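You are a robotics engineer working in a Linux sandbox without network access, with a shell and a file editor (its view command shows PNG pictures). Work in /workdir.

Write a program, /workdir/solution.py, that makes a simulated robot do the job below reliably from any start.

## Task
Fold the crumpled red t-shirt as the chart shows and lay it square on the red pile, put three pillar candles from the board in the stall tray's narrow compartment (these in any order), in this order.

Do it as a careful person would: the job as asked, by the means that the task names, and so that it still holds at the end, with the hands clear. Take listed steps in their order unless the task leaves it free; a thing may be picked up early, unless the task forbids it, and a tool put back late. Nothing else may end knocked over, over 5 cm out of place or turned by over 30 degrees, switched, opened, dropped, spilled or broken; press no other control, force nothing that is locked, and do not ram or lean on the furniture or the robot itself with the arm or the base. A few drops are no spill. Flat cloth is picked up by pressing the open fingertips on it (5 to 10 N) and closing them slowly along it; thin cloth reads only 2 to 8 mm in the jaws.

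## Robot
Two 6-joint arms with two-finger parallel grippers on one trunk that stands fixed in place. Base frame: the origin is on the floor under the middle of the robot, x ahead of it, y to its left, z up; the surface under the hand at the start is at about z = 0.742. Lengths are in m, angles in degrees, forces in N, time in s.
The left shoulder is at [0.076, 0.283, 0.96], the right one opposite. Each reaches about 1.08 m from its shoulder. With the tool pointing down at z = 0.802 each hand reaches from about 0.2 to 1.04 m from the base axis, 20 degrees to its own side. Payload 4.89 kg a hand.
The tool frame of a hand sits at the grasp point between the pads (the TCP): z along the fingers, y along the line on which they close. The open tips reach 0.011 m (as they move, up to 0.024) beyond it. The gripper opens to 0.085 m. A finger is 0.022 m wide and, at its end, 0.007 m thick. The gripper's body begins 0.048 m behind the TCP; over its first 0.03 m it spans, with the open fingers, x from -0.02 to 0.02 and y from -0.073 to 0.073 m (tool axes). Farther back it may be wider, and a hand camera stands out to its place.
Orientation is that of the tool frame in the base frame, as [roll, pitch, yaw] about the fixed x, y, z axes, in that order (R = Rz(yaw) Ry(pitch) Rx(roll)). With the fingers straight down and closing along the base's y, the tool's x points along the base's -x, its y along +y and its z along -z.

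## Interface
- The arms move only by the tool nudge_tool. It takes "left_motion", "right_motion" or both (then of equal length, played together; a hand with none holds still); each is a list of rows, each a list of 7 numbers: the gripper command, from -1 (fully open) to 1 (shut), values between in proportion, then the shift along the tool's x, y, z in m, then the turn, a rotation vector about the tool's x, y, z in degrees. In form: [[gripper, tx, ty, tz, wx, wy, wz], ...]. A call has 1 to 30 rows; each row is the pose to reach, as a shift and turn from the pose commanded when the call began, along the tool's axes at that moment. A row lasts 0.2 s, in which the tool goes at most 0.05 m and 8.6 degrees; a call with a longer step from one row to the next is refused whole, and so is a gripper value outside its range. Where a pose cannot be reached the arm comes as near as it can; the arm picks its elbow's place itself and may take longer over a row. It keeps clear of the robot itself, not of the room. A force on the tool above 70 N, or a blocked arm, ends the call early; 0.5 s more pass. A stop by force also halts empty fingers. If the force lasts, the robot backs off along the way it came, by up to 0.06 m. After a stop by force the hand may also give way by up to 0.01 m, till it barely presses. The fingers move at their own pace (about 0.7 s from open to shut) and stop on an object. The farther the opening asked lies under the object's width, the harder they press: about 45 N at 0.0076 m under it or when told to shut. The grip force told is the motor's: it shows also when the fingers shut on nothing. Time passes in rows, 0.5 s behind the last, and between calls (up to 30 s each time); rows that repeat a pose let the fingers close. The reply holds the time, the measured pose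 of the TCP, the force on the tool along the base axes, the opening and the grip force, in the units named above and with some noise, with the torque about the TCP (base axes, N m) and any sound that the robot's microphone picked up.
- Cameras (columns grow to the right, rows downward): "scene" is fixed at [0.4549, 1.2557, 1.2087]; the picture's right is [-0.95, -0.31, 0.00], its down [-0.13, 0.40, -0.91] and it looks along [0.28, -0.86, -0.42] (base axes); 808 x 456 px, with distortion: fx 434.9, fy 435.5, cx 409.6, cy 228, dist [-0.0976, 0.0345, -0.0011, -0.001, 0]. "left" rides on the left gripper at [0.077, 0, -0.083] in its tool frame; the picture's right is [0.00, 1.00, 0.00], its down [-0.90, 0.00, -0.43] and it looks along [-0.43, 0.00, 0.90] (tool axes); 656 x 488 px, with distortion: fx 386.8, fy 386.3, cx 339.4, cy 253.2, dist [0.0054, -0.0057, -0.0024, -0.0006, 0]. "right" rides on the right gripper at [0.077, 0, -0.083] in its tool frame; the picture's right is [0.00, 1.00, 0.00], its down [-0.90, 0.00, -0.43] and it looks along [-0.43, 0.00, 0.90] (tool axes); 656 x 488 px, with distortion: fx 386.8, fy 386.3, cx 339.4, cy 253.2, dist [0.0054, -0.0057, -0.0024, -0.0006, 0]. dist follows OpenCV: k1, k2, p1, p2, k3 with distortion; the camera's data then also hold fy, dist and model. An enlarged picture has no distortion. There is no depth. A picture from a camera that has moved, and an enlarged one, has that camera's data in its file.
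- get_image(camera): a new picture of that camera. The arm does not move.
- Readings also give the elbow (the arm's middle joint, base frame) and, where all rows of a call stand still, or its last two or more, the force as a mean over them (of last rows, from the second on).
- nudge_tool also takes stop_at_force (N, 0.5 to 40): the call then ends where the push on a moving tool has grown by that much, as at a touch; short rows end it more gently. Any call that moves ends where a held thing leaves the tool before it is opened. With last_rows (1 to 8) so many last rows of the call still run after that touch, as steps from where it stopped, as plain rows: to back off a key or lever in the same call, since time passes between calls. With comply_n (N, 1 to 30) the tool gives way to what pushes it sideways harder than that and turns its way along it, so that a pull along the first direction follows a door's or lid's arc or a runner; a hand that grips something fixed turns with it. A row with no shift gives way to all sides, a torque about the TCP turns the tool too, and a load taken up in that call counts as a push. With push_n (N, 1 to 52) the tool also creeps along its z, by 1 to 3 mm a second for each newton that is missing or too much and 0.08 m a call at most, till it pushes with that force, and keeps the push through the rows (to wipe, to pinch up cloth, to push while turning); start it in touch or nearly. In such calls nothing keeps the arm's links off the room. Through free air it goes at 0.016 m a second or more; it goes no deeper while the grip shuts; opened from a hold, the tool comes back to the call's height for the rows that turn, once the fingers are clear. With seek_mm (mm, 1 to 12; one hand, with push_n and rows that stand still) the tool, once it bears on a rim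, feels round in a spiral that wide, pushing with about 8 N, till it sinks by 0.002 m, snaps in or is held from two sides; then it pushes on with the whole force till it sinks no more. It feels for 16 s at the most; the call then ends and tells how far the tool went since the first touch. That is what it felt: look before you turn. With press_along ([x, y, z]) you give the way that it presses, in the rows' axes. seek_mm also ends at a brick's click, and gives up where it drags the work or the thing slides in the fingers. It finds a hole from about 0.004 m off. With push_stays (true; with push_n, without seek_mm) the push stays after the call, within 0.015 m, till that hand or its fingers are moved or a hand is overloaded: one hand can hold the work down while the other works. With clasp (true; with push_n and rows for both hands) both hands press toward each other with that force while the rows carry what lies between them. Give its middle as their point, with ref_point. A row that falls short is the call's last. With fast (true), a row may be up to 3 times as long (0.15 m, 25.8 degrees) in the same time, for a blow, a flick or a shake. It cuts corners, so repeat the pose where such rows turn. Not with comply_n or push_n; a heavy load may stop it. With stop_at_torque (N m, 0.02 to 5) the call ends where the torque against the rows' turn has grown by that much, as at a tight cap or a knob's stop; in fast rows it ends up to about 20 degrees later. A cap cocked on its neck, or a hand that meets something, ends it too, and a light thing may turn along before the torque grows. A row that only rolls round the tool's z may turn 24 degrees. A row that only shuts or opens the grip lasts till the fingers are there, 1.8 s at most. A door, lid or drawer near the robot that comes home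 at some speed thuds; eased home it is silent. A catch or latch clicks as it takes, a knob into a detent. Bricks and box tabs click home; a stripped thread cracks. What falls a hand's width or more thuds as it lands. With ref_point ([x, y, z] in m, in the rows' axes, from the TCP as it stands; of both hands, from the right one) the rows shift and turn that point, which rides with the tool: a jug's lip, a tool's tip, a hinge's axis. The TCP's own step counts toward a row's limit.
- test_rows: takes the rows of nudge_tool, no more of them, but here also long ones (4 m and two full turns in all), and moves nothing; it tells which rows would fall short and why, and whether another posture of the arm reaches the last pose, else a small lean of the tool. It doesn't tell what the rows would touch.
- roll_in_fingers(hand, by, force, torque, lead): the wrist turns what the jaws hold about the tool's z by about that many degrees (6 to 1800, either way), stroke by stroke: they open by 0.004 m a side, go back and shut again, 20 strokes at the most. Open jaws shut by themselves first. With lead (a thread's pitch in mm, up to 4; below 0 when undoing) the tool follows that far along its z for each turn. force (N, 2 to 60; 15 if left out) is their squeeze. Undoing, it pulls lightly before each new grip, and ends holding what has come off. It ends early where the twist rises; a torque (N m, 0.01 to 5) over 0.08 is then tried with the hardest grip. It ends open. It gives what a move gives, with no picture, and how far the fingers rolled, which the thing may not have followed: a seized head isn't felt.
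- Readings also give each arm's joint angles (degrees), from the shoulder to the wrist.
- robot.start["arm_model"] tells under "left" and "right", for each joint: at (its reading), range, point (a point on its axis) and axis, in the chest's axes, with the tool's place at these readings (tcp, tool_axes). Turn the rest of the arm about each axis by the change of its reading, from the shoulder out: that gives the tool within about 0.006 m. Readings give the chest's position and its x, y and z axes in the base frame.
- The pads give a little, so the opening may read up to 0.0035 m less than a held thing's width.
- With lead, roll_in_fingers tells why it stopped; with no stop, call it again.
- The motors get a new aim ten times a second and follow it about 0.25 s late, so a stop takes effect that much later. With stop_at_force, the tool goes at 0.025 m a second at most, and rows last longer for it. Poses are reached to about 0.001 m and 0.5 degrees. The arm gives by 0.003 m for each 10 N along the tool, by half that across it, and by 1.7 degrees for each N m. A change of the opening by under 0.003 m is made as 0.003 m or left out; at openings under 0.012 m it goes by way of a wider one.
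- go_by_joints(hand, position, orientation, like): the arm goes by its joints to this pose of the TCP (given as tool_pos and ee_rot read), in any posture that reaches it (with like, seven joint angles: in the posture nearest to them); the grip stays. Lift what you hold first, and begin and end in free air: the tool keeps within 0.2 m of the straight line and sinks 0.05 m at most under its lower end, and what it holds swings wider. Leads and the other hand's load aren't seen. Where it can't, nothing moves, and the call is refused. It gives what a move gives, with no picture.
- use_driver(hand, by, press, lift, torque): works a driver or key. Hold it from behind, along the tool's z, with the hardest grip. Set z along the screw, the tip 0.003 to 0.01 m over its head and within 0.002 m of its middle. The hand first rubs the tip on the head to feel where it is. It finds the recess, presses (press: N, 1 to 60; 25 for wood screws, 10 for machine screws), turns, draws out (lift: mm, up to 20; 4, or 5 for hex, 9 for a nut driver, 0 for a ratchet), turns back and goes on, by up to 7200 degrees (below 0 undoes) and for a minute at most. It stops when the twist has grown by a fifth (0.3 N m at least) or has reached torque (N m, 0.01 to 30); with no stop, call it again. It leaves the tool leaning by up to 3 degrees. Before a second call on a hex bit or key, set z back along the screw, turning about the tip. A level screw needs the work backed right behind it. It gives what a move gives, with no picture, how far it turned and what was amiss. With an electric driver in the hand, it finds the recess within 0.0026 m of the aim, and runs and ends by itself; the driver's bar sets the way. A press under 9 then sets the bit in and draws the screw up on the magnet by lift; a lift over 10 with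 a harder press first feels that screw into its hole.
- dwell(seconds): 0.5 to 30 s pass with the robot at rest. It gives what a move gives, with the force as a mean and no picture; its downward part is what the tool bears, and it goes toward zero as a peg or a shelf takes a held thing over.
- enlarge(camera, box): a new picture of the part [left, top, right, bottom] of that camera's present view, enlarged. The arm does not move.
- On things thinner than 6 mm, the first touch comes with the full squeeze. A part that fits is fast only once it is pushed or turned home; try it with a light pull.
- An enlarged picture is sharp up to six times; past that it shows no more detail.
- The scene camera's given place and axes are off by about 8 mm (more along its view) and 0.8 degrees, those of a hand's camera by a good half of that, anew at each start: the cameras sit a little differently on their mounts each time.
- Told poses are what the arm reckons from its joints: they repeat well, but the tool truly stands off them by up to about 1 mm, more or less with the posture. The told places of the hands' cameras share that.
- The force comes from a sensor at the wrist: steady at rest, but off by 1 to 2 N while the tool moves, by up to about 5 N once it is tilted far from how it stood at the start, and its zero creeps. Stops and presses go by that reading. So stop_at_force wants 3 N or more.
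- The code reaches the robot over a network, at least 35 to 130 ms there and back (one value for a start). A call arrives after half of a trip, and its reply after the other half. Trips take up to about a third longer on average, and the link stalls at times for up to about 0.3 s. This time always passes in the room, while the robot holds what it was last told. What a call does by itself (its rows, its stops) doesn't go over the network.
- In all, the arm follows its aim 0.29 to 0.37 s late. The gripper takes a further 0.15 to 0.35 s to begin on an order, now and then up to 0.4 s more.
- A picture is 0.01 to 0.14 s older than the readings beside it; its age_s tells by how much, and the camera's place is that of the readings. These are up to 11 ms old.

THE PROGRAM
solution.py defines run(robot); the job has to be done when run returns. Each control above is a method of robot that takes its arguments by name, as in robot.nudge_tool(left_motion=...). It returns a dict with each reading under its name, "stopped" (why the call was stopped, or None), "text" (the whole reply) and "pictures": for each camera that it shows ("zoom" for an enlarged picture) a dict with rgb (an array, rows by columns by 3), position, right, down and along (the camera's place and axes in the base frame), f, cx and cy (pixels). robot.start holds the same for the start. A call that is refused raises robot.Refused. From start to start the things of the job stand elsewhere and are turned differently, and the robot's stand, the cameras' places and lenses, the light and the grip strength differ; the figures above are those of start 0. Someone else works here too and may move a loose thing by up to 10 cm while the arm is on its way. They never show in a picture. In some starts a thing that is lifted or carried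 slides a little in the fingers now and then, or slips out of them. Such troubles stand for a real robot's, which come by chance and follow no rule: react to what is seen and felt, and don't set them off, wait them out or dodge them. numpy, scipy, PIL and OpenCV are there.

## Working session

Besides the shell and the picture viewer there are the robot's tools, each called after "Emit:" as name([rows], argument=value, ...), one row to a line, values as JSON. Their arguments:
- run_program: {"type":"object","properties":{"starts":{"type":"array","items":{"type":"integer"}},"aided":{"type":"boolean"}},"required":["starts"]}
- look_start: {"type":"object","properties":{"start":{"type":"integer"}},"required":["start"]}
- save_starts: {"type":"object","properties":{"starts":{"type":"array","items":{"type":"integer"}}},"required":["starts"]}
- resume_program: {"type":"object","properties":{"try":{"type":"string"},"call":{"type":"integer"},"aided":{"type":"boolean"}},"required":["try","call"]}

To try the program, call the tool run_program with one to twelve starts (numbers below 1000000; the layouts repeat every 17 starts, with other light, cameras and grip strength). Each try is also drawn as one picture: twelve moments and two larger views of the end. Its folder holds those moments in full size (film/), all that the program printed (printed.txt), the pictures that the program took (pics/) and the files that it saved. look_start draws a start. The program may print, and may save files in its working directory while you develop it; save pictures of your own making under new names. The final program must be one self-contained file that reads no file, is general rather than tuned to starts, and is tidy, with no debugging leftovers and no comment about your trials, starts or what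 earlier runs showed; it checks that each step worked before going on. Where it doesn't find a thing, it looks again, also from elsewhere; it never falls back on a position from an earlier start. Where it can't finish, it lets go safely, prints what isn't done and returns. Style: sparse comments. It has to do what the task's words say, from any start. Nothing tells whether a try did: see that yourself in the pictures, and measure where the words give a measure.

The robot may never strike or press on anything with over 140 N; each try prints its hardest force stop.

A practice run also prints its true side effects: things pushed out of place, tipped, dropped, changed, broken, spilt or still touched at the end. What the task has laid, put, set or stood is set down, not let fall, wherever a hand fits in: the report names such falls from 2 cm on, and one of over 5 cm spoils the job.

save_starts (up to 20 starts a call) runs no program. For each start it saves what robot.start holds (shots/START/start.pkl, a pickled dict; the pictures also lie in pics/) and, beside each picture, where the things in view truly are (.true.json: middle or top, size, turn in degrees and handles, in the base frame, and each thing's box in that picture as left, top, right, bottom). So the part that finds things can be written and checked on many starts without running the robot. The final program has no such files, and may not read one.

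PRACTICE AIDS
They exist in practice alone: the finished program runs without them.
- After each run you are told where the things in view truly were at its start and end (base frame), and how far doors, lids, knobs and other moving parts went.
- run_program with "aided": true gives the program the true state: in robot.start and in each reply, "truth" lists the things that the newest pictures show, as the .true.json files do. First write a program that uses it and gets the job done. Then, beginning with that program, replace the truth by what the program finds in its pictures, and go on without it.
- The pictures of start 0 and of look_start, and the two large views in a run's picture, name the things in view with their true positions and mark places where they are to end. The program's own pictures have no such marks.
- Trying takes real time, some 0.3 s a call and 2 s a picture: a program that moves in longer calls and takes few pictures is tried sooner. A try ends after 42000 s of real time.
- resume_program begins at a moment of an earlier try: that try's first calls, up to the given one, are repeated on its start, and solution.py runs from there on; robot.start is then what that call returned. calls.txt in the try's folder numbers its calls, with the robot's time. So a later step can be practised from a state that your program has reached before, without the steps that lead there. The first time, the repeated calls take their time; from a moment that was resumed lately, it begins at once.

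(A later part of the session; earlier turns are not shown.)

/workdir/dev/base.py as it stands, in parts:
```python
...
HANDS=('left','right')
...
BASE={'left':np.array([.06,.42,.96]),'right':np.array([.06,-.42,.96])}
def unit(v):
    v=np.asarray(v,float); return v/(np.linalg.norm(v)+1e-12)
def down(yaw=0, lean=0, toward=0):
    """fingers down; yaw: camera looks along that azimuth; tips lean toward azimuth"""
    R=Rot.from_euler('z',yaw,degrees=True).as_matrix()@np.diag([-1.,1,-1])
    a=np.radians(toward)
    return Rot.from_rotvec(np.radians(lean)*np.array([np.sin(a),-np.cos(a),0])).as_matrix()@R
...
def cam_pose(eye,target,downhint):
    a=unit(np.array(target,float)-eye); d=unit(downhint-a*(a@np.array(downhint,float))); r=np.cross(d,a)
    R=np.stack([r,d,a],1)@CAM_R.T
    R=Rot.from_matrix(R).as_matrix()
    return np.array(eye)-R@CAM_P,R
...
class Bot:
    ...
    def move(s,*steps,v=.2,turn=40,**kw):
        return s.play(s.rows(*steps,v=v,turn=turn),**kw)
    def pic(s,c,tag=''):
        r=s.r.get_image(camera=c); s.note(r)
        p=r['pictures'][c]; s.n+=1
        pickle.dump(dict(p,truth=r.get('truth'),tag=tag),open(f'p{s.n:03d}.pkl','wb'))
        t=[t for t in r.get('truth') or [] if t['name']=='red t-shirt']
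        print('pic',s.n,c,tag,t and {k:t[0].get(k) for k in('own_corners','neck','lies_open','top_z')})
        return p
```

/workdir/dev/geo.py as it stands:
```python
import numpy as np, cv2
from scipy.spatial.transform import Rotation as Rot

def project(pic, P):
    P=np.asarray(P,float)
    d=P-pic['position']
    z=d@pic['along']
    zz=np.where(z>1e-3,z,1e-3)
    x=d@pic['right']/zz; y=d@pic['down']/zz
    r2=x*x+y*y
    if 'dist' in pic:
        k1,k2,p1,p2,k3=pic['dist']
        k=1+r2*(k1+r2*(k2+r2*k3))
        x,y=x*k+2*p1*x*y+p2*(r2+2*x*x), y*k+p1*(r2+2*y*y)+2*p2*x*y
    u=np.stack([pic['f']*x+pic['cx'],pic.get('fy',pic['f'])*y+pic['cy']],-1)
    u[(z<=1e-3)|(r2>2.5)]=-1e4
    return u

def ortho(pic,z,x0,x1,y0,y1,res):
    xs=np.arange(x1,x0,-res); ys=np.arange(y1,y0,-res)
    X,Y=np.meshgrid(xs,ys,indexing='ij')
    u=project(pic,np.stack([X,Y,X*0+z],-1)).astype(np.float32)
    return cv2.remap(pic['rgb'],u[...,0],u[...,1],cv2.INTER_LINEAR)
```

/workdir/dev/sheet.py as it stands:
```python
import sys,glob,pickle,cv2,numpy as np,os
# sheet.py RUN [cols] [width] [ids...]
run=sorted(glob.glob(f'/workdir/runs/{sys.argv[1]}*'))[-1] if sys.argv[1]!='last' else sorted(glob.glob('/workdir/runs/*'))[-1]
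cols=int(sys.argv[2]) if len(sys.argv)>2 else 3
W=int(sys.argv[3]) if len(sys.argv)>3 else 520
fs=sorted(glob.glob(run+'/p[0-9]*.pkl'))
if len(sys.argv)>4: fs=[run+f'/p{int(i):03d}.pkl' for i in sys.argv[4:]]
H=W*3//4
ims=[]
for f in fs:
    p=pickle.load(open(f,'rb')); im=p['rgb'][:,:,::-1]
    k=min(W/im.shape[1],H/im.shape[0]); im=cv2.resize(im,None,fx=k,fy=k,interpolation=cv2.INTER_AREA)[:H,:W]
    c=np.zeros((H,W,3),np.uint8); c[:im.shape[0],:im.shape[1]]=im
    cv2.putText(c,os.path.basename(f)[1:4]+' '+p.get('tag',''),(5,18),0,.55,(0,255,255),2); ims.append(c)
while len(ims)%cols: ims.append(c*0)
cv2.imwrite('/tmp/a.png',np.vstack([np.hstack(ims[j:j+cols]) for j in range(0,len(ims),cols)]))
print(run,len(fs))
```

Emit:
run_program(starts=[3,20,37], aided=true)

```text
start 3: the program ran to its end; ended at 50 s after 18 calls; force stops 1, the hardest at 70 N; side effects: none; picture: runs/005_start3/film.png
truly, at the start (base frame, m): red t-shirt middle [0.814, -0.25, 0.769], its own corners (two of the hem, then the upper outer ends) [[0.799, -0.33, 0.747], [0.701, -0.188, 0.747], [0.83, -0.183, 0.747], [0.83, -0.269, 0.747]], the middle of its top edge [0.832, -0.18, 0.748], 19% lying open; pillar candle middle [0.458, -0.192, 0.788], turned 88.0 degrees; stall tray's narrow compartment top [0.419, 0.458, 0.748], turned -89.0 degrees; pillar candle middle [0.53, -0.194, 0.788], turned 88.0 degrees; pillar candle middle [0.386, -0.19, 0.788], turned 88.0 degrees; board middle [0.468, -0.192, 0.746], turned 88.0 degrees; plastic tray middle [0.796, -0.266, 0.76], turned -82.0 degrees; folded red t-shirt middle [0.594, 0.46, 0.779], turned -89.0 degrees
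truly, at the end (base frame, m): red t-shirt middle [0.796, -0.264, 0.769], its own corners (two of the hem, then the upper outer ends) [[0.776, -0.343, 0.747], [0.679, -0.196, 0.747], [0.817, -0.197, 0.747], [0.811, -0.283, 0.747]], the middle of its top edge [0.818, -0.194, 0.747], 19% lying open; pillar candle middle [0.458, -0.192, 0.788], turned 88.0 degrees; stall tray's narrow compartment top [0.419, 0.458, 0.748], turned -89.0 degrees; pillar candle middle [0.529, -0.195, 0.788], turned 88.0 degrees; pillar candle middle [0.386, -0.19, 0.788], turned 88.0 degrees; stall tray middle [0.563, 0.46, 0.753], turned -89.0 degrees; folded red t-shirt middle [0.594, 0.46, 0.779], turned -89.0 degrees; folded red t-shirt middle [0.602, 0.463, 0.758], turned -90.0 degrees
47]], 'neck': [0.818, -0.203, 0.747], 'lies_open': 0.19, 'top_z': 0.805}
[move] t=34.7 real=153 stop=None l: p=[0.6287, 0.3231, 1.2114] F=[0.1, -0.5, 1.2] w=0.0 g=19.5 r: p=[0.6195, -0.1705, 1.2003] F=[-1.5, 0.0, -1.1] w=0.0 g=19.3 ['stops so far: 1, the hardest at 70 N']
pic 3 scene  {'own_corners': [[0.783, -0.353, 0.747], [0.681, -0.212, 0.747], [0.817, -0.205, 0.747], [0.815, -0.292, 0.747]], 'neck': [0.818, -0.203, 0.747], 'lies_open': 0.19, 'top_z': 0.805}
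[move] t=38.3 real=156 stop=None l: p=[0.6192, 0.3896, 1.2001] F=[0.3, -0.7, 0.7] w=0.0 g=19.2 r: p=[0.6195, -0.2296, 1.2001] F=[-0.9, 0.0, -0.4] w=0.0 g=19.9 ['stops so far: 1, the hardest at 70 N']
pic 4 scene  {'own_corners': [[0.783, -0.353, 0.747], [0.681, -0.212, 0.747], [0.817, -0.205, 0.747], [0.815, -0.292, 0.747]], 'neck': [0.818, -0.203, 0.747], 'lies_open': 0.19, 'top_z': 0.805}
pic 5 left  {'own_corners': [[0.783, -0.353, 0.747], [0.681, -0.212, 0.747], [0.817, -0.205, 0.747], [0.815, -0.292, 0.747]], 'neck': [0.818, -0.203, 0.747], 'lies_open': 0.19, 'top_z': 0.805}
pic 6 right  {'own_corners': [[0.783, -0.353, 0.747], [0.681, -0.212, 0.747], [0.817, -0.205, 0.747], [0.815, -0.292, 0.747]], 'neck': [0.818, -0.203, 0.747], 'lies_open': 0.19, 'top_z': 0.805}
[move] t=41.5 real=159 stop=None l: p=[0.6203, 0.4201, 1.1401] F=[-0.4, -0.7, 1.5] w=0.0 g=19.7 r: p=[0.8403, -0.138, 1.1411] F=[-1.7, -0.3, -1.0] w=0.0 g=19.3 ['stops so far: 1, the hardest at 70 N']
[move] t=44.4 real=161 stop=None l: p=[0.4375, 0.3426, 0.8205] F=[-0.3, -0.3, 0.7] w=0.0 g=19.6 r: p=[0.6408, -0.223, 0.7939] F=[1.2, 0.4, 8.7] w=0.0 g=19.6 ["left hand out of reach, approached as far as the arm can: row 11 (row 11: the arm would meet the robot's body; short by 0.036 m and 0.0 degrees)", 'stops so far: 1, the hardest at 70 N']
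[move] t=49.7 real=179 stop=None r: p=[0.6426, 0.0449, 1.1551] F=[0.4, -0.6, 0.3] w=0.0395 g=0.0 ['right hand out of reach, approached as far as the arm can: row 15 (row 15: joint 3 at its end (1 is at the shoulder); short by 0.026 m and 3.0 degrees)', 'stops so far: 1, the hardest at 70 N']
pic 7 scene  {'own_corners': [[0.776, -0.343, 0.747], [0.679, -0.196, 0.747], [0.817, -0.197, 0.747], [0.811, -0.283, 0.747]], 'neck': [0.818, -0.194, 0.747], 'lies_open': 0.19, 'top_z': 0.805}
pic 8 right  {'own_corners': [[0.776, -0.343, 0.747], [0.679, -0.196, 0.747], [0.817, -0.197, 0.747], [0.811, -0.283, 0.747]], 'neck': [0.818, -0.194, 0.747], 'lies_open': 0.19, 'top_z': 0.805}
wall 1799018408.9897895

start 20: the program ran to its end; ended at 32 s after 20 calls; force stops 1, the hardest at 70 N; side effects: none; picture: runs/005_start20/film.png
truly, at the start (base frame, m): red t-shirt middle [0.814, -0.251, 0.758], its own corners (two of the hem, then the upper outer ends) [[0.799, -0.33, 0.737], [0.701, -0.188, 0.737], [0.83, -0.183, 0.737], [0.829, -0.269, 0.737]], the middle of its top edge [0.832, -0.18, 0.737], 19% lying open; pillar candle middle [0.458, -0.192, 0.778], turned 88.0 degrees; stall tray's narrow compartment top [0.419, 0.458, 0.738], turned -89.0 degrees; pillar candle middle [0.529, -0.194, 0.778], turned 88.0 degrees; pillar candle middle [0.386, -0.19, 0.778], turned 88.0 degrees; board middle [0.468, -0.192, 0.736], turned 88.0 degrees; folding chart middle [0.972, 0.158, 0.864], turned -77.0 degrees; plastic tray middle [0.796, -0.266, 0.75], turned -82.0 degrees
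truly, at the end (base frame, m): red t-shirt middle [0.785, -0.285, 0.758], its own corners (two of the hem, then the upper outer ends) [[0.755, -0.362, 0.737], [0.674, -0.202, 0.737], [0.814, -0.22, 0.737], [0.796, -0.306, 0.737]], the middle of its top edge [0.816, -0.218, 0.737], 20% lying open; pillar candle middle [0.458, -0.192, 0.778], turned 88.0 degrees; stall tray's narrow compartment top [0.419, 0.458, 0.738], turned -89.0 degrees; pillar candle middle [0.529, -0.194, 0.778], turned 88.0 degrees; pillar candle middle [0.386, -0.19, 0.778], turned 88.0 degrees; stall tray middle [0.563, 0.46, 0.743], turned -89.0 degrees; folded red t-shirt middle [0.595, 0.459, 0.769], turned -89.0 degrees; folded red t-shirt middle [0.602, 0.463, 0.748], turned -90.0 degrees
7, -0.308, 0.737]], 'neck': [0.816, -0.22, 0.737], 'lies_open': 0.19, 'top_z': 0.795}
[move] t=20.4 real=62 stop=None l: p=[0.6201, 0.3895, 1.1998] F=[0.8, -0.5, -0.2] w=0.0 g=35.9 r: p=[0.6202, -0.2305, 1.199] F=[-0.1, 1.2, -0.9] w=0.0 g=36.3 ['stops so far: 1, the hardest at 70 N']
pic 4 scene  {'own_corners': [[0.756, -0.364, 0.737], [0.674, -0.206, 0.737], [0.814, -0.222, 0.737], [0.797, -0.308, 0.737]], 'neck': [0.816, -0.22, 0.737], 'lies_open': 0.19, 'top_z': 0.795}
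pic 5 left  {'own_corners': [[0.756, -0.364, 0.737], [0.674, -0.206, 0.737], [0.814, -0.222, 0.737], [0.797, -0.308, 0.737]], 'neck': [0.816, -0.22, 0.737], 'lies_open': 0.19, 'top_z': 0.795}
pic 6 right  {'own_corners': [[0.756, -0.364, 0.737], [0.674, -0.206, 0.737], [0.814, -0.222, 0.737], [0.797, -0.308, 0.737]], 'neck': [0.816, -0.22, 0.737], 'lies_open': 0.19, 'top_z': 0.795}
[move] t=22.1 real=65 stop=None l: p=[0.6195, 0.379, 1.2008] F=[-1.0, -0.5, 0.7] w=0.0 g=36.3 r: p=[0.6201, -0.2206, 1.2011] F=[-1.1, 0.6, -0.4] w=0.0 g=36.3 ['stops so far: 1, the hardest at 70 N']
pic 7 scene  {'own_corners': [[0.756, -0.364, 0.737], [0.674, -0.206, 0.737], [0.814, -0.222, 0.737], [0.797, -0.308, 0.737]], 'neck': [0.816, -0.22, 0.737], 'lies_open': 0.19, 'top_z': 0.795}
[move] t=24.4 real=67 stop=None l: p=[0.6201, 0.4208, 1.1399] F=[0.8, -0.3, 0.1] w=0.0 g=35.9 r: p=[0.8388, -0.1372, 1.1379] F=[0.0, 1.0, -0.9] w=0.0 g=36.6 ['stops so far: 1, the hardest at 70 N']
[move] t=27.3 real=70 stop=None l: p=[0.4361, 0.3434, 0.819] F=[-0.4, -0.4, 0.6] w=0.0 g=36.4 r: p=[0.6397, -0.2212, 0.7883] F=[0.5, 0.7, -0.5] w=0.0 g=35.9 ["left hand out of reach, approached as far as the arm can: row 11 (row 11: the arm would meet the robot's body; short by 0.034 m and 0.0 degrees)", 'stops so far: 1, the hardest at 70 N']
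[move] t=32.0 real=83 stop=None r: p=[0.6434, 0.0429, 1.1544] F=[-0.4, -0.8, 0.6] w=0.0399 g=0.0 ['right hand out of reach, approached as far as the arm can: row 15 (row 15: joint 3 at its end (1 is at the shoulder); short by 0.027 m and 3.0 degrees)', 'stops so far: 1, the hardest at 70 N']
pic 8 scene  {'own_corners': [[0.755, -0.362, 0.737], [0.674, -0.202, 0.737], [0.814, -0.22, 0.737], [0.796, -0.306, 0.737]], 'neck': [0.816, -0.218, 0.737], 'lies_open': 0.2, 'top_z': 0.795}
pic 9 right  {'own_corners': [[0.755, -0.362, 0.737], [0.674, -0.202, 0.737], [0.814, -0.22, 0.737], [0.796, -0.306, 0.737]], 'neck': [0.816, -0.218, 0.737], 'lies_open': 0.2, 'top_z': 0.795}
wall 1799018312.9647155

start 37: the program ran to its end; ended at 50 s after 18 calls; force stops 0; side effects: none; picture: runs/005_start37/film.png
truly, at the start (base frame, m): red t-shirt middle [0.814, -0.25, 0.771], its own corners (two of the hem, then the upper outer ends) [[0.799, -0.33, 0.75], [0.701, -0.188, 0.75], [0.83, -0.183, 0.749], [0.83, -0.269, 0.749]], the middle of its top edge [0.832, -0.18, 0.75], 19% lying open; pillar candle middle [0.458, -0.192, 0.791], turned 88.0 degrees; stall tray's narrow compartment top [0.419, 0.458, 0.75], turned -89.0 degrees; pillar candle middle [0.53, -0.194, 0.791], turned 88.0 degrees; pillar candle middle [0.386, -0.19, 0.791], turned 88.0 degrees; folding chart middle [0.972, 0.158, 0.877], turned -77.0 degrees; plastic tray middle [0.796, -0.266, 0.762], turned -82.0 degrees; folded red t-shirt middle [0.594, 0.46, 0.781], turned -89.0 degrees; board middle [0.468, -0.192, 0.749], turned 88.0 degrees
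truly, at the end (base frame, m): red t-shirt middle [0.819, -0.321, 0.771], its own corners (two of the hem, then the upper outer ends) [[0.802, -0.401, 0.75], [0.699, -0.262, 0.75], [0.837, -0.254, 0.749], [0.834, -0.34, 0.749]], the middle of its top edge [0.838, -0.251, 0.75], 19% lying open; pillar candle middle [0.457, -0.192, 0.791], turned 88.0 degrees; stall tray's narrow compartment top [0.419, 0.458, 0.75], turned -89.0 degrees; pillar candle middle [0.529, -0.194, 0.791], turned 86.0 degrees; pillar candle middle [0.385, -0.19, 0.791], turned 88.0 degrees; stall tray middle [0.563, 0.46, 0.755], turned -89.0 degrees; folded red t-shirt middle [0.594, 0.46, 0.781], turned -89.0 degrees; folded red t-shirt middle [0.602, 0.463, 0.761], turned -90.0 degrees
far as the arm can: row 12 (row 12: the arm would meet the other arm; short by 0.023 m and 0.0 degrees)']
pic 2 left  {'own_corners': [[0.798, -0.396, 0.75], [0.699, -0.253, 0.75], [0.837, -0.25, 0.749], [0.832, -0.336, 0.749]], 'neck': [0.839, -0.247, 0.75], 'lies_open': 0.19, 'top_z': 0.807}
[move] t=35.7 real=172 stop=None l: p=[0.6197, 0.3151, 1.217] F=[0.1, -1.6, 0.1] w=0.0 g=18.9 r: p=[0.619, -0.17, 1.2006] F=[-0.2, 0.4, -0.9] w=0.0 g=19.1 []
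pic 3 scene  {'own_corners': [[0.798, -0.396, 0.75], [0.699, -0.253, 0.75], [0.837, -0.25, 0.749], [0.832, -0.336, 0.749]], 'neck': [0.839, -0.247, 0.75], 'lies_open': 0.19, 'top_z': 0.808}
[move] t=39.5 real=176 stop=None l: p=[0.6198, 0.3902, 1.2003] F=[0.6, -1.3, 0.4] w=0.0 g=19.3 r: p=[0.6208, -0.2299, 1.1993] F=[-0.6, 0.5, -0.6] w=0.0 g=18.7 []
pic 4 scene  {'own_corners': [[0.798, -0.396, 0.75], [0.699, -0.253, 0.75], [0.837, -0.25, 0.749], [0.832, -0.336, 0.749]], 'neck': [0.839, -0.247, 0.75], 'lies_open': 0.19, 'top_z': 0.808}
pic 5 left  {'own_corners': [[0.798, -0.396, 0.75], [0.699, -0.253, 0.75], [0.837, -0.25, 0.749], [0.832, -0.336, 0.749]], 'neck': [0.839, -0.247, 0.75], 'lies_open': 0.19, 'top_z': 0.808}
pic 6 right  {'own_corners': [[0.798, -0.396, 0.75], [0.699, -0.253, 0.75], [0.837, -0.25, 0.749], [0.832, -0.336, 0.749]], 'neck': [0.839, -0.247, 0.75], 'lies_open': 0.19, 'top_z': 0.808}
[move] t=42.0 real=179 stop=None l: p=[0.6204, 0.4203, 1.1397] F=[0.1, -1.5, 0.1] w=0.0 g=19.5 r: p=[0.8402, -0.1381, 1.1394] F=[-0.6, -0.1, -0.7] w=0.0 g=18.9 []
[move] t=44.9 real=181 stop=None l: p=[0.4363, 0.3425, 0.8199] F=[0.5, -1.5, 0.0] w=0.0 g=19.0 r: p=[0.6397, -0.2223, 0.7951] F=[3.3, -1.1, 14.1] w=0.0 g=18.8 ["left hand out of reach, approached as far as the arm can: row 11 (row 11: the arm would meet the robot's body; short by 0.035 m and 0.0 degrees)"]
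[move] t=49.7 real=193 stop=None r: p=[0.642, 0.0443, 1.1565] F=[0.5, -1.2, -0.1] w=0.04 g=0.0 ['right hand out of reach, approached as far as the arm can: row 15 (row 15: joint 3 at its end (1 is at the shoulder); short by 0.026 m and 3.0 degrees)']
pic 7 scene  {'own_corners': [[0.802, -0.401, 0.75], [0.699, -0.262, 0.75], [0.837, -0.254, 0.749], [0.834, -0.34, 0.749]], 'neck': [0.838, -0.251, 0.75], 'lies_open': 0.19, 'top_z': 0.808}
pic 8 right  {'own_corners': [[0.802, -0.401, 0.75], [0.699, -0.262, 0.75], [0.837, -0.254, 0.749], [0.834, -0.34, 0.749]], 'neck': [0.838, -0.251, 0.75], 'lies_open': 0.19, 'top_z': 0.808}
wall 1799018423.5121393
```

```bash
cd /workdir; grep wall runs/00[5-7]*/printed.txt; python3 dev/sheet.py 005 4 480
```

```text
runs/005_start20/printed.txt:wall 1799018229.0692797
runs/005_start20/printed.txt:wall 1799018312.9647155
runs/005_start3/printed.txt:wall 1799018229.059662
runs/005_start3/printed.txt:wall 1799018408.9897895
runs/005_start37/printed.txt:wall 1799018229.0634768
runs/005_start37/printed.txt:wall 1799018423.5121393
/workdir/runs/005_start37 8
```

View /tmp/a.png

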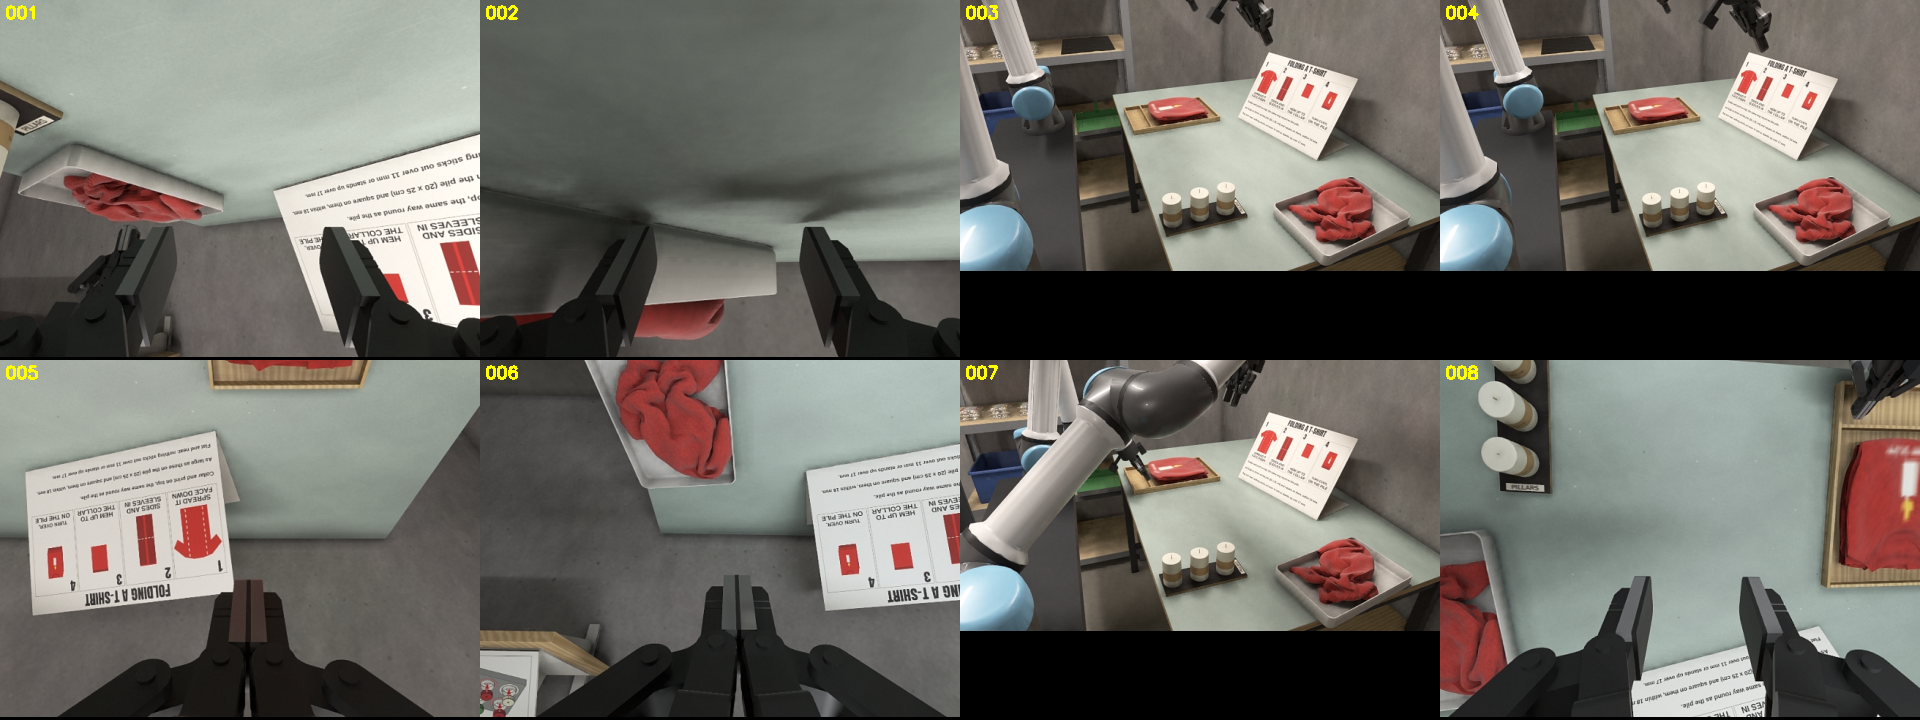

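```bash
cd /workdir && for s in 3 20 37; do sed -n 2,5p runs/005_start$s/printed.txt | cut -c1-300; done
```

```text
[move] t=3.0 real=5 stop=stopped in row 11 (right hand): the force on the tool passed its limit at 70 N (the readings are from after the stop); the commanded pose is now the measured one r: p=[0.712, -0.1936, 0.8002] F=[-2.1, -0.4, 4.0] w=0.0401 g=0.4 ['stops so far: 1, the hardest at 70 N', 'stoppe
[move] t=24.6 real=137 stop=None r: p=[0.7126, -0.1935, 0.7734] F=[1.0, 0.47, 10.63] w=0.0424 g=7.4 ['stops so far: 1, the hardest at 70 N']
[move] t=25.6 real=144 stop=stopped in row 3 (right hand): the held thing left the tool; the commanded pose is now the measured one r: p=[0.7128, -0.1933, 0.8751] F=[-0.2, -0.2, -0.5] w=0.0044 g=15.2 ['stops so far: 1, the hardest at 70 N', 'stopped in row 3 (right hand): the held thing left the too
[move] t=27.7 real=146 stop=None l: p=[0.5396, 0.0997, 0.9199] F=[-1.0, -1.2, 0.9] w=0.0604 g=0.1 ['stops so far: 1, the hardest at 70 N']
[move] t=2.9 real=5 stop=stopped in row 10 (right hand): the force on the tool passed its limit at 70 N (the readings are from after the stop); the commanded pose is now the measured one r: p=[0.7116, -0.193, 0.7896] F=[-2.1, -0.2, 4.5] w=0.0399 g=0.1 ['stops so far: 1, the hardest at 70 N', 'stoppe
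[move] t=5.7 real=24 stop=None r: p=[0.7131, -0.1936, 0.7643] F=[0.05, 1.18, 14.68] w=0.0399 g=25.7 ['stops so far: 1, the hardest at 70 N']
[move] t=6.8 real=33 stop=stopped in row 3 (right hand): the held thing left the tool; the commanded pose is now the measured one r: p=[0.7122, -0.1932, 0.8453] F=[-0.1, 0.3, -0.8] w=0.008 g=13.5 ['stops so far: 1, the hardest at 70 N', 'stopped in row 3 (right hand): the held thing left the tool; t
[move] t=9.0 real=40 stop=None l: p=[0.54, 0.1003, 0.9203] F=[1.5, -1.1, 1.1] w=0.0598 g=0.1 ['stops so far: 1, the hardest at 70 N']
[move] t=3.1 real=4 stop=None r: p=[0.7131, -0.1929, 0.7893] F=[1.0, 1.3, 8.2] w=0.0457 g=2.4 []
[move] t=25.0 real=145 stop=None r: p=[0.7126, -0.194, 0.7744] F=[-0.21, 0.43, 10.1] w=0.0436 g=7.7 []
[move] t=26.0 real=152 stop=stopped in row 3 (right hand): the held thing left the tool; the commanded pose is now the measured one r: p=[0.712, -0.1942, 0.8675] F=[-0.1, -0.3, -0.8] w=0.0151 g=2.1 ['stopped in row 3 (right hand): the held thing left the tool; the commanded pose is now the measured 
[move] t=28.1 real=155 stop=None l: p=[0.5393, 0.0998, 0.9201] F=[1.4, -2.3, 0.2] w=0.0605 g=0.1 []
```

```bash
cd /workdir/dev && cat >> base.py <<'EOF'

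SIDE={'left':1.,'right':-1.}
def ik(h,p,R):
    p=np.asarray(p,float); z=R[...,2]; W=p-.242*z-BASE[h]
    rho=np.hypot(W[...,0],W[...,1])
    az=np.arctan2(W[...,1],W[...,0])+SIDE[h]*np.arcsin(np.clip(.134/rho,-1,1))
    n=np.stack([-np.sin(az),np.cos(az),0*az],-1); e=np.stack([np.cos(az),np.sin(az),0*az],-1)
    u=np.cross(z,n); sn=np.linalg.norm(u,axis=-1); u=u/sn[...,None]
    w1=W-.1*u
    r=(w1*e).sum(-1); d=np.hypot(r,w1[...,2])
    q7=np.degrees(np.arctan2((u*R[...,1]).sum(-1),-(u*R[...,0]).sum(-1)))
    return dict(az=np.degrees(az),margin=.817-d,r=r,q7=q7,sn=sn,d=d)
def azim(v): return np.degrees(np.arctan2(v[1],v[0]))
def fit(h,p,yaw,lean0=0):
    for lean in range(lean0,80,5):
        R=down(yaw,lean,azim(np.array(p)-BASE[h]))
        if ik(h,p,R)['margin']>.012: break
    return np.array(p,float),R
def near(a,ref,per=180): return a+per*round((ref-a)/per)
import sys
def quiet(): sys.stdout=open('log.txt','w',buffering=1)
EOF
python3 -c "
from base import *
for i in (0,1,2):
    d=pickle.load(open(f'../shots/{i}/start.pkl','rb'))
    for h in HANDS:
        print(ik(h,d[h+'_tool_pos'],Rot.from_euler('xyz',d[h+'_ee_rot'],degrees=True).as_matrix()),d[h+'_joint angles'], np.sqrt(.425**2+.392**2+2*.425*.392*np.cos(np.radians(d[h+'_joint angles'][3]))))
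"
cd /workdir; cat > solution.py <<'EOF'
import sys,os; sys.path.insert(0,'/workdir/dev')
from base import *
def run(robot):
    quiet()
    k=int(os.getcwd().split('start')[-1])//17
    b=Bot(robot)
    s=b.truth['red t-shirt']; c=np.array(s['centre'])
    zt=b.truth['pillar candle']['foot_top_z'][0]-.009
    def own(): return np.array(b.truth['red t-shirt']['own_corners'])
    def pinch(h,g,yaw,w=.035,z0=0):
        p,R=fit(h,[g[0],g[1],zt+.11],yaw)
        b.move({h:(p,R,w)},{h:([g[0],g[1],zt+z0+.04],)})
        b.move({h:([g[0],g[1],zt+z0+.01],)},stop_at_force=4)
        b.move({h:(None,None,0),'n':4},{'n':1},push_n=6)
    g=own()[1]; g[:2]+=.015*unit((c-g)[:2])
    pinch('right',g,90,.04,.004)
    b.move({'right':([g[0],g[1],1.2],down(20,30,0))},{'right':([.62,.05,1.45],down(35,70,35))},v=.24)
    if b.last['right_gripper_width']<.001: return
    b.move({'left':([.52,.10,.92],down(-30,45,-30),.06)})
    b.pic('left')
    t=own(); t=t[t[:,2].argmin()]
    if t[2]<.8: return
    b.move({'left':(t+[0,0,.012],)},{'left':(None,None,0),'n':3},{'n':2})
    b.pic('left')
    if b.last['left_gripper_width']<.001: return
    def stretch(L,z,yaw):
        b.move({'left':([.62,.08+L/2-.04,z],down(-yaw,25,0)),'right':([.62,.08-L/2+.04,z],down(yaw,25,0))})
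        b.move({'left':([.62,.08+L/2+.01,z],),'right':([.62,.08-L/2-.01,z],)},stop_at_force=3)
        b.pic('scene','stretch');b.pic('left');b.pic('right')
        return b.p['left'][1]-b.p['right'][1]-.015
    def both(x,z,L,lean=None,yaw=0,yc=.08,ang=0,**kw):
        d=L/2*np.array([-np.sin(np.radians(ang)),np.cos(np.radians(ang)),0]); c=np.array([x,yc,z])
        if lean is None: return dict({'left':(c+d,),'right':(c-d,)},**kw)
        return dict({'left':(c+d,down(-yaw,lean,0)),'right':(c-d,down(yaw,lean,0))},**kw)
    L=stretch(.57,1.16,45)
    if k%3==1:
        b.move(both(.68,1.16,L,v=.7),both(.56,1.16,L,v=.7),both(.68,1.16,L,v=.7),both(.62,1.16,L,v=.7),fast=True)
        b.pic('scene','shaken')
    if k%3==2:
        b.move(both(.55,1.16,L,0,45))
        b.move(both(.8,1.1,L,25,45,v=.7),both(.66,.95,L,10,45,v=.7),both(.6,.88,L,0,45,v=.5),fast=True,turn=120)
    else:
        b.move(both(.8,1.1,L,25,45),both(.6,.88,L,0,45))
    b.pic('scene','laid')
    b.move({'left':([.42,.30,zt+.05],),'right':([.42+np.sqrt(L*L-.42**2),-.12,zt+.05],)})
    b.move({h:(None,None,.04) for h in HANDS},{h:(b.p[h]+[0,0,.1],None,.085) for h in HANDS},{'left':([.5,.45,1.0],),'right':cam_pose(np.array([.52,.0,1.25]),[.65,.08,zt],[1,0,0])})
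    b.pic('scene');b.pic('right')
EOF
```

```text
{'az': np.float64(6.617765345656018), 'margin': np.float64(0.33793329984776804), 'r': np.float64(0.32871363402625764), 'q7': np.float64(6.517765345656017), 'sn': np.float64(1.0), 'd': np.float64(0.4790667001522319)} [-6.6, -7.6, 0.0, 108.3, 100.6, 90.0, -6.5] 0.4792355513436589
{'az': np.float64(16.844126882732972), 'margin': np.float64(0.19427656102633917), 'r': np.float64(0.5137614927640866), 'q7': np.float64(16.844126882732965), 'sn': np.float64(1.0), 'd': np.float64(0.6227234389736608)} [16.8, 17.2, 0.0, 80.7, 97.9, 90.0, 16.8] 0.6230051309512947
{'az': np.float64(-22.80843222747797), 'margin': np.float64(0.15991536951397134), 'r': np.float64(0.592060141895197), 'q7': np.float64(-22.808432227477965), 'sn': np.float64(1.0), 'd': np.float64(0.6570846304860286)} [22.8, 29.5, 0.0, 73.0, 102.4, 90.0, 22.8] 0.6570443303260564
{'az': np.float64(-26.357666537298584), 'margin': np.float64(0.24659447803172752), 'r': np.float64(0.4274402525405129), 'q7': np.float64(-26.35766653729858), 'sn': np.float64(1.0), 'd': np.float64(0.5704055219682724)} [-26.3, 5.2, 0.0, 91.5, 96.6, 90.0, -26.3] 0.5705846482545922
{'az': np.float64(-37.65545818354588), 'margin': np.float64(0.17181426280679435), 'r': np.float64(0.5208955226122991), 'q7': np.float64(-37.75545818354589), 'sn': np.float64(1.0), 'd': np.float64(0.6451857371932056)} [37.7, 17.8, 0.0, 75.7, 93.5, 90.0, 37.7] 0.645437116254727
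{'az': np.float64(-37.871004639141454), 'margin': np.float64(0.3337585230821518), 'r': np.float64(0.3625560302528265), 'q7': np.float64(-37.87104692834902), 'sn': np.float64(0.9999990508975729), 'd': np.float64(0.48324147691784813)} [-37.9, -2.0, 0.0, 107.6, 105.6, 90.1, -37.9] 0.48325909448447213
```

Emit:
run_program(starts=[3,20,37], aided=true)

```text
start 3: the program ran to its end; ended at 42 s after 19 calls; force stops 0; side effects: none; picture: runs/006_start3/film.png
truly, at the start (base frame, m): red t-shirt middle [0.814, -0.25, 0.769], its own corners (two of the hem, then the upper outer ends) [[0.799, -0.33, 0.747], [0.701, -0.188, 0.747], [0.83, -0.183, 0.747], [0.83, -0.269, 0.747]], the middle of its top edge [0.832, -0.18, 0.748], 19% lying open; pillar candle middle [0.458, -0.192, 0.788], turned 88.0 degrees; stall tray's narrow compartment top [0.419, 0.458, 0.748], turned -89.0 degrees; pillar candle middle [0.53, -0.194, 0.788], turned 88.0 degrees; pillar candle middle [0.386, -0.19, 0.788], turned 88.0 degrees; board middle [0.468, -0.192, 0.746], turned 88.0 degrees; plastic tray middle [0.796, -0.266, 0.76], turned -82.0 degrees; folded red t-shirt middle [0.594, 0.46, 0.779], turned -89.0 degrees
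truly, at the end (base frame, m): red t-shirt middle [0.609, 0.069, 0.752], its own corners (two of the hem, then the upper outer ends) [[0.669, 0.05, 0.747], [0.751, -0.13, 0.744], [0.788, -0.05, 0.743], [0.417, 0.305, 0.755]], the middle of its top edge [0.66, 0.203, 0.744], 46% lying open; pillar candle middle [0.458, -0.192, 0.788], turned 88.0 degrees; stall tray's narrow compartment top [0.419, 0.458, 0.748], turned -89.0 degrees; pillar candle middle [0.53, -0.194, 0.788], turned 88.0 degrees; pillar candle middle [0.386, -0.19, 0.788], turned 88.0 degrees; folded red t-shirt middle [0.594, 0.46, 0.779], turned -89.0 degrees; stall tray middle [0.563, 0.46, 0.753], turned -89.0 degrees; folded red t-shirt middle [0.602, 0.463, 0.758], turned -90.0 degrees

start 20: the program ran to its end; ended at 18 s after 8 calls; force stops 0; side effects: shop tee is still touched; picture: runs/006_start20/film.png
truly, at the start (base frame, m): red t-shirt middle [0.814, -0.251, 0.758], its own corners (two of the hem, then the upper outer ends) [[0.799, -0.33, 0.737], [0.701, -0.188, 0.737], [0.83, -0.183, 0.737], [0.829, -0.269, 0.737]], the middle of its top edge [0.832, -0.18, 0.737], 19% lying open; pillar candle middle [0.458, -0.192, 0.778], turned 88.0 degrees; stall tray's narrow compartment top [0.419, 0.458, 0.738], turned -89.0 degrees; pillar candle middle [0.529, -0.194, 0.778], turned 88.0 degrees; pillar candle middle [0.386, -0.19, 0.778], turned 88.0 degrees; board middle [0.468, -0.192, 0.736], turned 88.0 degrees; folding chart middle [0.972, 0.158, 0.864], turned -77.0 degrees; plastic tray middle [0.796, -0.266, 0.75], turned -82.0 degrees
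truly, at the end (base frame, m): red t-shirt middle [0.624, 0.051, 1.139], its own corners (two of the hem, then the upper outer ends) [[0.658, 0.071, 1.126], [0.651, 0.07, 1.439], [0.627, 0.077, 1.072], [0.566, 0.062, 0.894]], the middle of its top edge [0.707, 0.047, 0.983], 11% lying open; pillar candle middle [0.458, -0.192, 0.778], turned 88.0 degrees; stall tray's narrow compartment top [0.419, 0.458, 0.738], turned -89.0 degrees; pillar candle middle [0.529, -0.194, 0.778], turned 88.0 degrees; pillar candle middle [0.386, -0.19, 0.778], turned 88.0 degrees; board middle [0.468, -0.192, 0.736], turned 88.0 degrees; folded red t-shirt middle [0.595, 0.459, 0.769], turned -89.0 degrees; stall tray middle [0.563, 0.46, 0.743], turned -89.0 degrees; folded red t-shirt middle [0.602, 0.463, 0.748], turned -90.0 degrees; folding chart middle [0.972, 0.158, 0.864], turned -77.0 degrees

start 37: the program ran to its end; ended at 43 s after 20 calls; force stops 0; side effects: none; picture: runs/006_start37/film.png
truly, at the start (base frame, m): red t-shirt middle [0.814, -0.25, 0.771], its own corners (two of the hem, then the upper outer ends) [[0.799, -0.33, 0.75], [0.701, -0.188, 0.75], [0.83, -0.183, 0.749], [0.83, -0.269, 0.749]], the middle of its top edge [0.832, -0.18, 0.75], 19% lying open; pillar candle middle [0.458, -0.192, 0.791], turned 88.0 degrees; stall tray's narrow compartment top [0.419, 0.458, 0.75], turned -89.0 degrees; pillar candle middle [0.53, -0.194, 0.791], turned 88.0 degrees; pillar candle middle [0.386, -0.19, 0.791], turned 88.0 degrees; folding chart middle [0.972, 0.158, 0.877], turned -77.0 degrees; plastic tray middle [0.796, -0.266, 0.762], turned -82.0 degrees; folded red t-shirt middle [0.594, 0.46, 0.781], turned -89.0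 degrees; board middle [0.468, -0.192, 0.749], turned 88.0 degrees
truly, at the end (base frame, m): red t-shirt middle [0.612, 0.071, 0.754], its own corners (two of the hem, then the upper outer ends) [[0.68, 0.054, 0.752], [0.777, -0.128, 0.748], [0.793, -0.053, 0.752], [0.414, 0.303, 0.753]], the middle of its top edge [0.665, 0.202, 0.746], 47% lying open; pillar candle middle [0.458, -0.192, 0.791], turned 88.0 degrees; stall tray's narrow compartment top [0.419, 0.458, 0.75], turned -89.0 degrees; pillar candle middle [0.53, -0.194, 0.791], turned 88.0 degrees; pillar candle middle [0.386, -0.19, 0.791], turned 88.0 degrees; folded red t-shirt middle [0.594, 0.46, 0.781], turned -89.0 degrees; stall tray middle [0.563, 0.46, 0.755], turned -89.0 degrees; folded red t-shirt middle [0.602, 0.463, 0.761], turned -90.0 degrees
```

```bash
cd /workdir; cat > dev/sheet.py <<'EOF'
import sys,glob,pickle,cv2,numpy as np,os,re
# sheet.py RUNPREFIX cols width [ids or tag regex]
runs=sorted(glob.glob(f'/workdir/runs/{sys.argv[1]}' + ('' if '_' in sys.argv[1] else '_*')),key=lambda r:int(r.split('start')[-1]))
cols=int(sys.argv[2]); W=int(sys.argv[3]); H=W*3//4
sel=sys.argv[4:]
ims=[]
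for run in runs:
  fs=sorted(glob.glob(run+'/p[0-9]*.pkl'))
  for j,f in enumerate(fs):
    p=pickle.load(open(f,'rb')); n=int(os.path.basename(f)[1:4])
    if sel and not any((int(s) in (n,j-len(fs))) if re.fullmatch(r'-?\d+',s) else re.search(s,p.get('tag','')) for s in sel): continue
    im=p['rgb'][:,:,::-1]
    k=min(W/im.shape[1],H/im.shape[0]); im=cv2.resize(im,None,fx=k,fy=k,interpolation=cv2.INTER_AREA)[:H,:W]
    c=np.zeros((H,W,3),np.uint8); c[:im.shape[0],:im.shape[1]]=im
    cv2.putText(c,run.split('start')[-1]+':'+str(n)+' '+p.get('tag',''),(5,16),0,.5,(0,255,255),1,cv2.LINE_AA); ims.append(c)
while len(ims)%cols: ims.append(c*0)
cv2.imwrite('/tmp/a.png',np.vstack([np.hstack(ims[j:j+cols]) for j in range(0,len(ims),cols)]))
EOF
python3 dev/sheet.py 006 6 320; grep -v ^pic runs/006_start37/log.txt | cut -c1-250
```

```text
[move] t=3.5 real=4 stop=None r: p=[0.7145, -0.1953, 0.7876] F=[-0.2, 0.1, 0.1] w=0.0403 g=0.1 []
[move] t=5.1 real=21 stop=stopped in row 1 (right hand): the force on the tool changed by as much as was asked; the commanded pose now lies on the row's line, as far along as the tool got r: p=[0.7144, -0.1955, 0.7744] F=[0.1, -0.6, 2.1] w=0.0403 g=0
[move] t=8.4 real=57 stop=None r: p=[0.7143, -0.1956, 0.7759] F=[-0.93, -0.42, 6.38] w=0.0036 g=25.0 []
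[move] t=12.7 real=93 stop=None r: p=[0.6221, 0.0498, 1.4479] F=[1.0, 0.4, -2.0] w=0.0032 g=24.3 []
[move] t=15.0 real=108 stop=None l: p=[0.5196, 0.1005, 0.9205] F=[1.3, -2.3, -0.1] w=0.0608 g=0.0 []
[move] t=27.6 real=183 stop=None l: p=[0.582, 0.0606, 0.893] F=[0.82, -1.91, -0.02] w=0.0025 g=8.7 []
[move] t=30.5 real=205 stop=None l: p=[0.6205, 0.3247, 1.1603] F=[0.2, -2.2, -0.7] w=0.0025 g=9.7 r: p=[0.6181, -0.1648, 1.1597] F=[-0.1, 0.8, -0.6] w=0.0032 g=25.7 []
[move] t=33.0 real=222 stop=stopped in row 2 (right hand): the force on the tool changed by as much as was asked; the commanded pose now lies on the row's line, as far along as the tool got l: p=[0.6194, 0.3617, 1.1591] F=[0.1, -3.5, -0.4] w=0.0025 g
[move] t=35.2 real=239 stop=None l: p=[0.5505, 0.3537, 1.1613] F=[0.2, -2.3, -0.8] w=0.0025 g=9.1 r: p=[0.5501, -0.1932, 1.1599] F=[0.4, 0.5, -0.6] w=0.0032 g=24.3 []
[move] t=36.9 real=251 stop=None l: p=[0.601, 0.3535, 0.88] F=[0.4, -1.8, -0.2] w=0.0025 g=9.3 r: p=[0.6006, -0.1936, 0.8795] F=[0.2, 0.6, 0.1] w=0.0032 g=25.2 []
[move] t=39.1 real=269 stop=None l: p=[0.4191, 0.2991, 0.7958] F=[0.7, -1.2, -0.2] w=0.0025 g=9.1 r: p=[0.7702, -0.1198, 0.7932] F=[-1.0, -0.3, -0.1] w=0.0032 g=25.0 []
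[move] t=43.0 real=284 stop=None l: p=[0.501, 0.4508, 0.9989] F=[-0.2, -0.5, 0.3] w=0.0853 g=0.0 r: p=[0.5787, 0.0148, 1.1548] F=[0.4, -1.6, -0.2] w=0.0853 g=0.2 []
```

View /tmp/a.png

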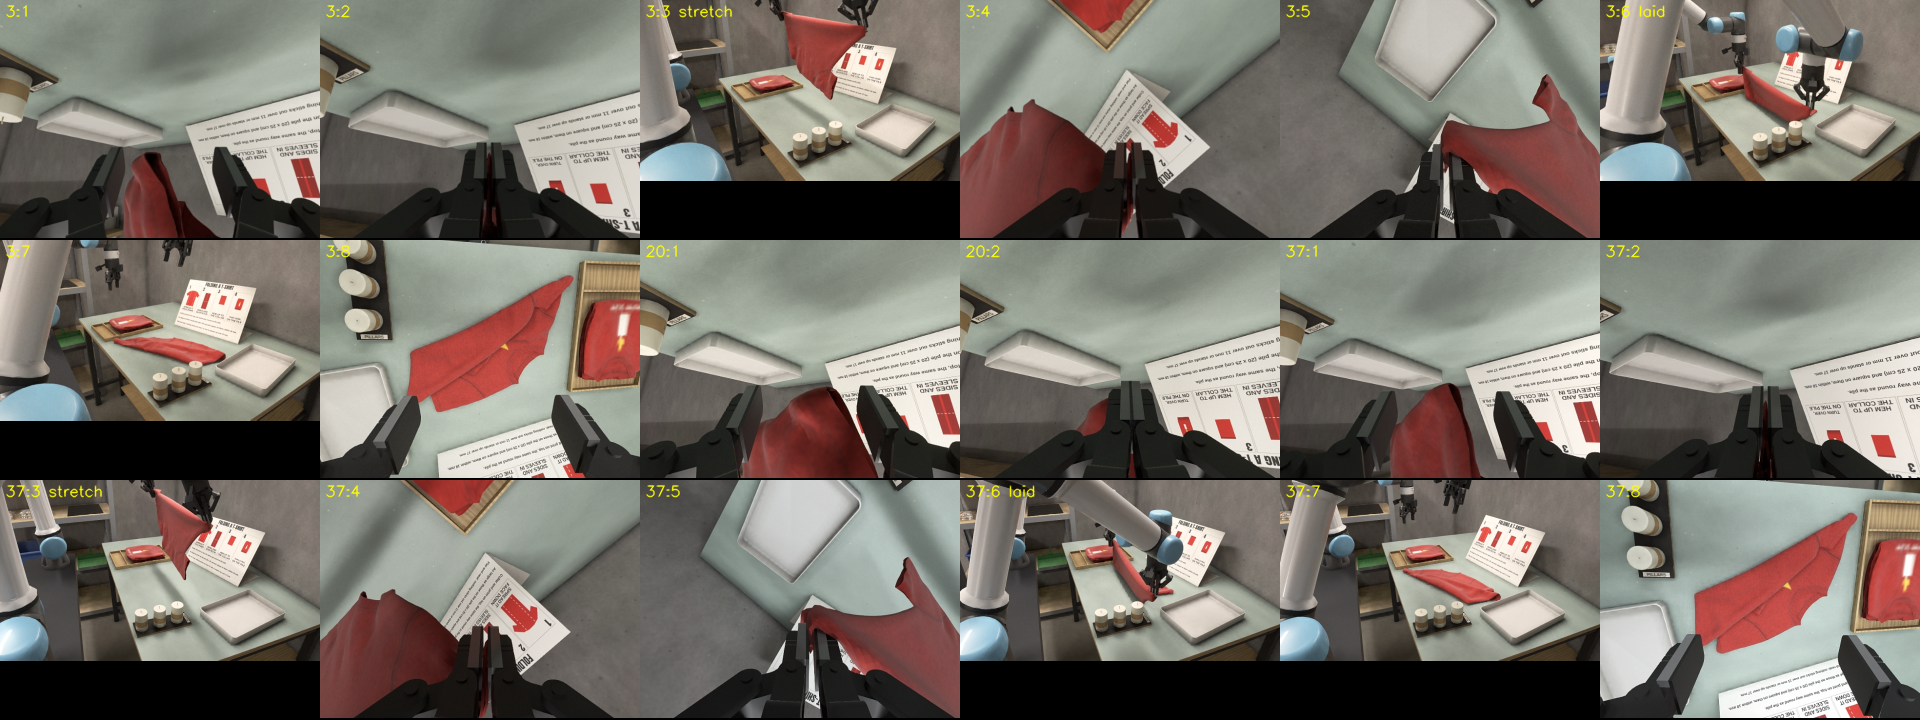

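```bash
cd /workdir && python3 dev/sheet.py 006 2 900 8; grep ^pic runs/006_start20/log.txt | cut -c1-200;  grep stretch runs/006_start3*/log.txt | cut -c1-250
```

```text
pic 1 left  {'own_corners': [[0.664, 0.062, 1.127], [0.651, 0.07, 1.439], [0.635, 0.076, 1.072], [0.544, 0.09, 0.899]], 'neck': [0.699, 0.019, 0.982], 'lies_open': 0.12, 'top_z': 1.451}
pic 2 left  {'own_corners': [[0.658, 0.071, 1.126], [0.651, 0.07, 1.439], [0.627, 0.076, 1.072], [0.566, 0.062, 0.894]], 'neck': [0.707, 0.047, 0.983], 'lies_open': 0.11, 'top_z': 1.451}
runs/006_start3/log.txt:pic 3 scene stretch {'own_corners': [[0.645, 0.046, 0.978], [0.64, -0.19, 1.125], [0.619, -0.051, 0.841], [0.625, 0.359, 1.14]], 'neck': [0.616, 0.203, 0.944], 'lies_open': 0.14, 'top_z': 1.183}
runs/006_start37/log.txt:pic 3 scene stretch {'own_corners': [[0.638, 0.05, 0.967], [0.641, -0.193, 1.128], [0.623, -0.055, 0.844], [0.622, 0.367, 1.143]], 'neck': [0.62, 0.202, 0.95], 'lies_open': 0.14, 'top_z': 1.186}
```

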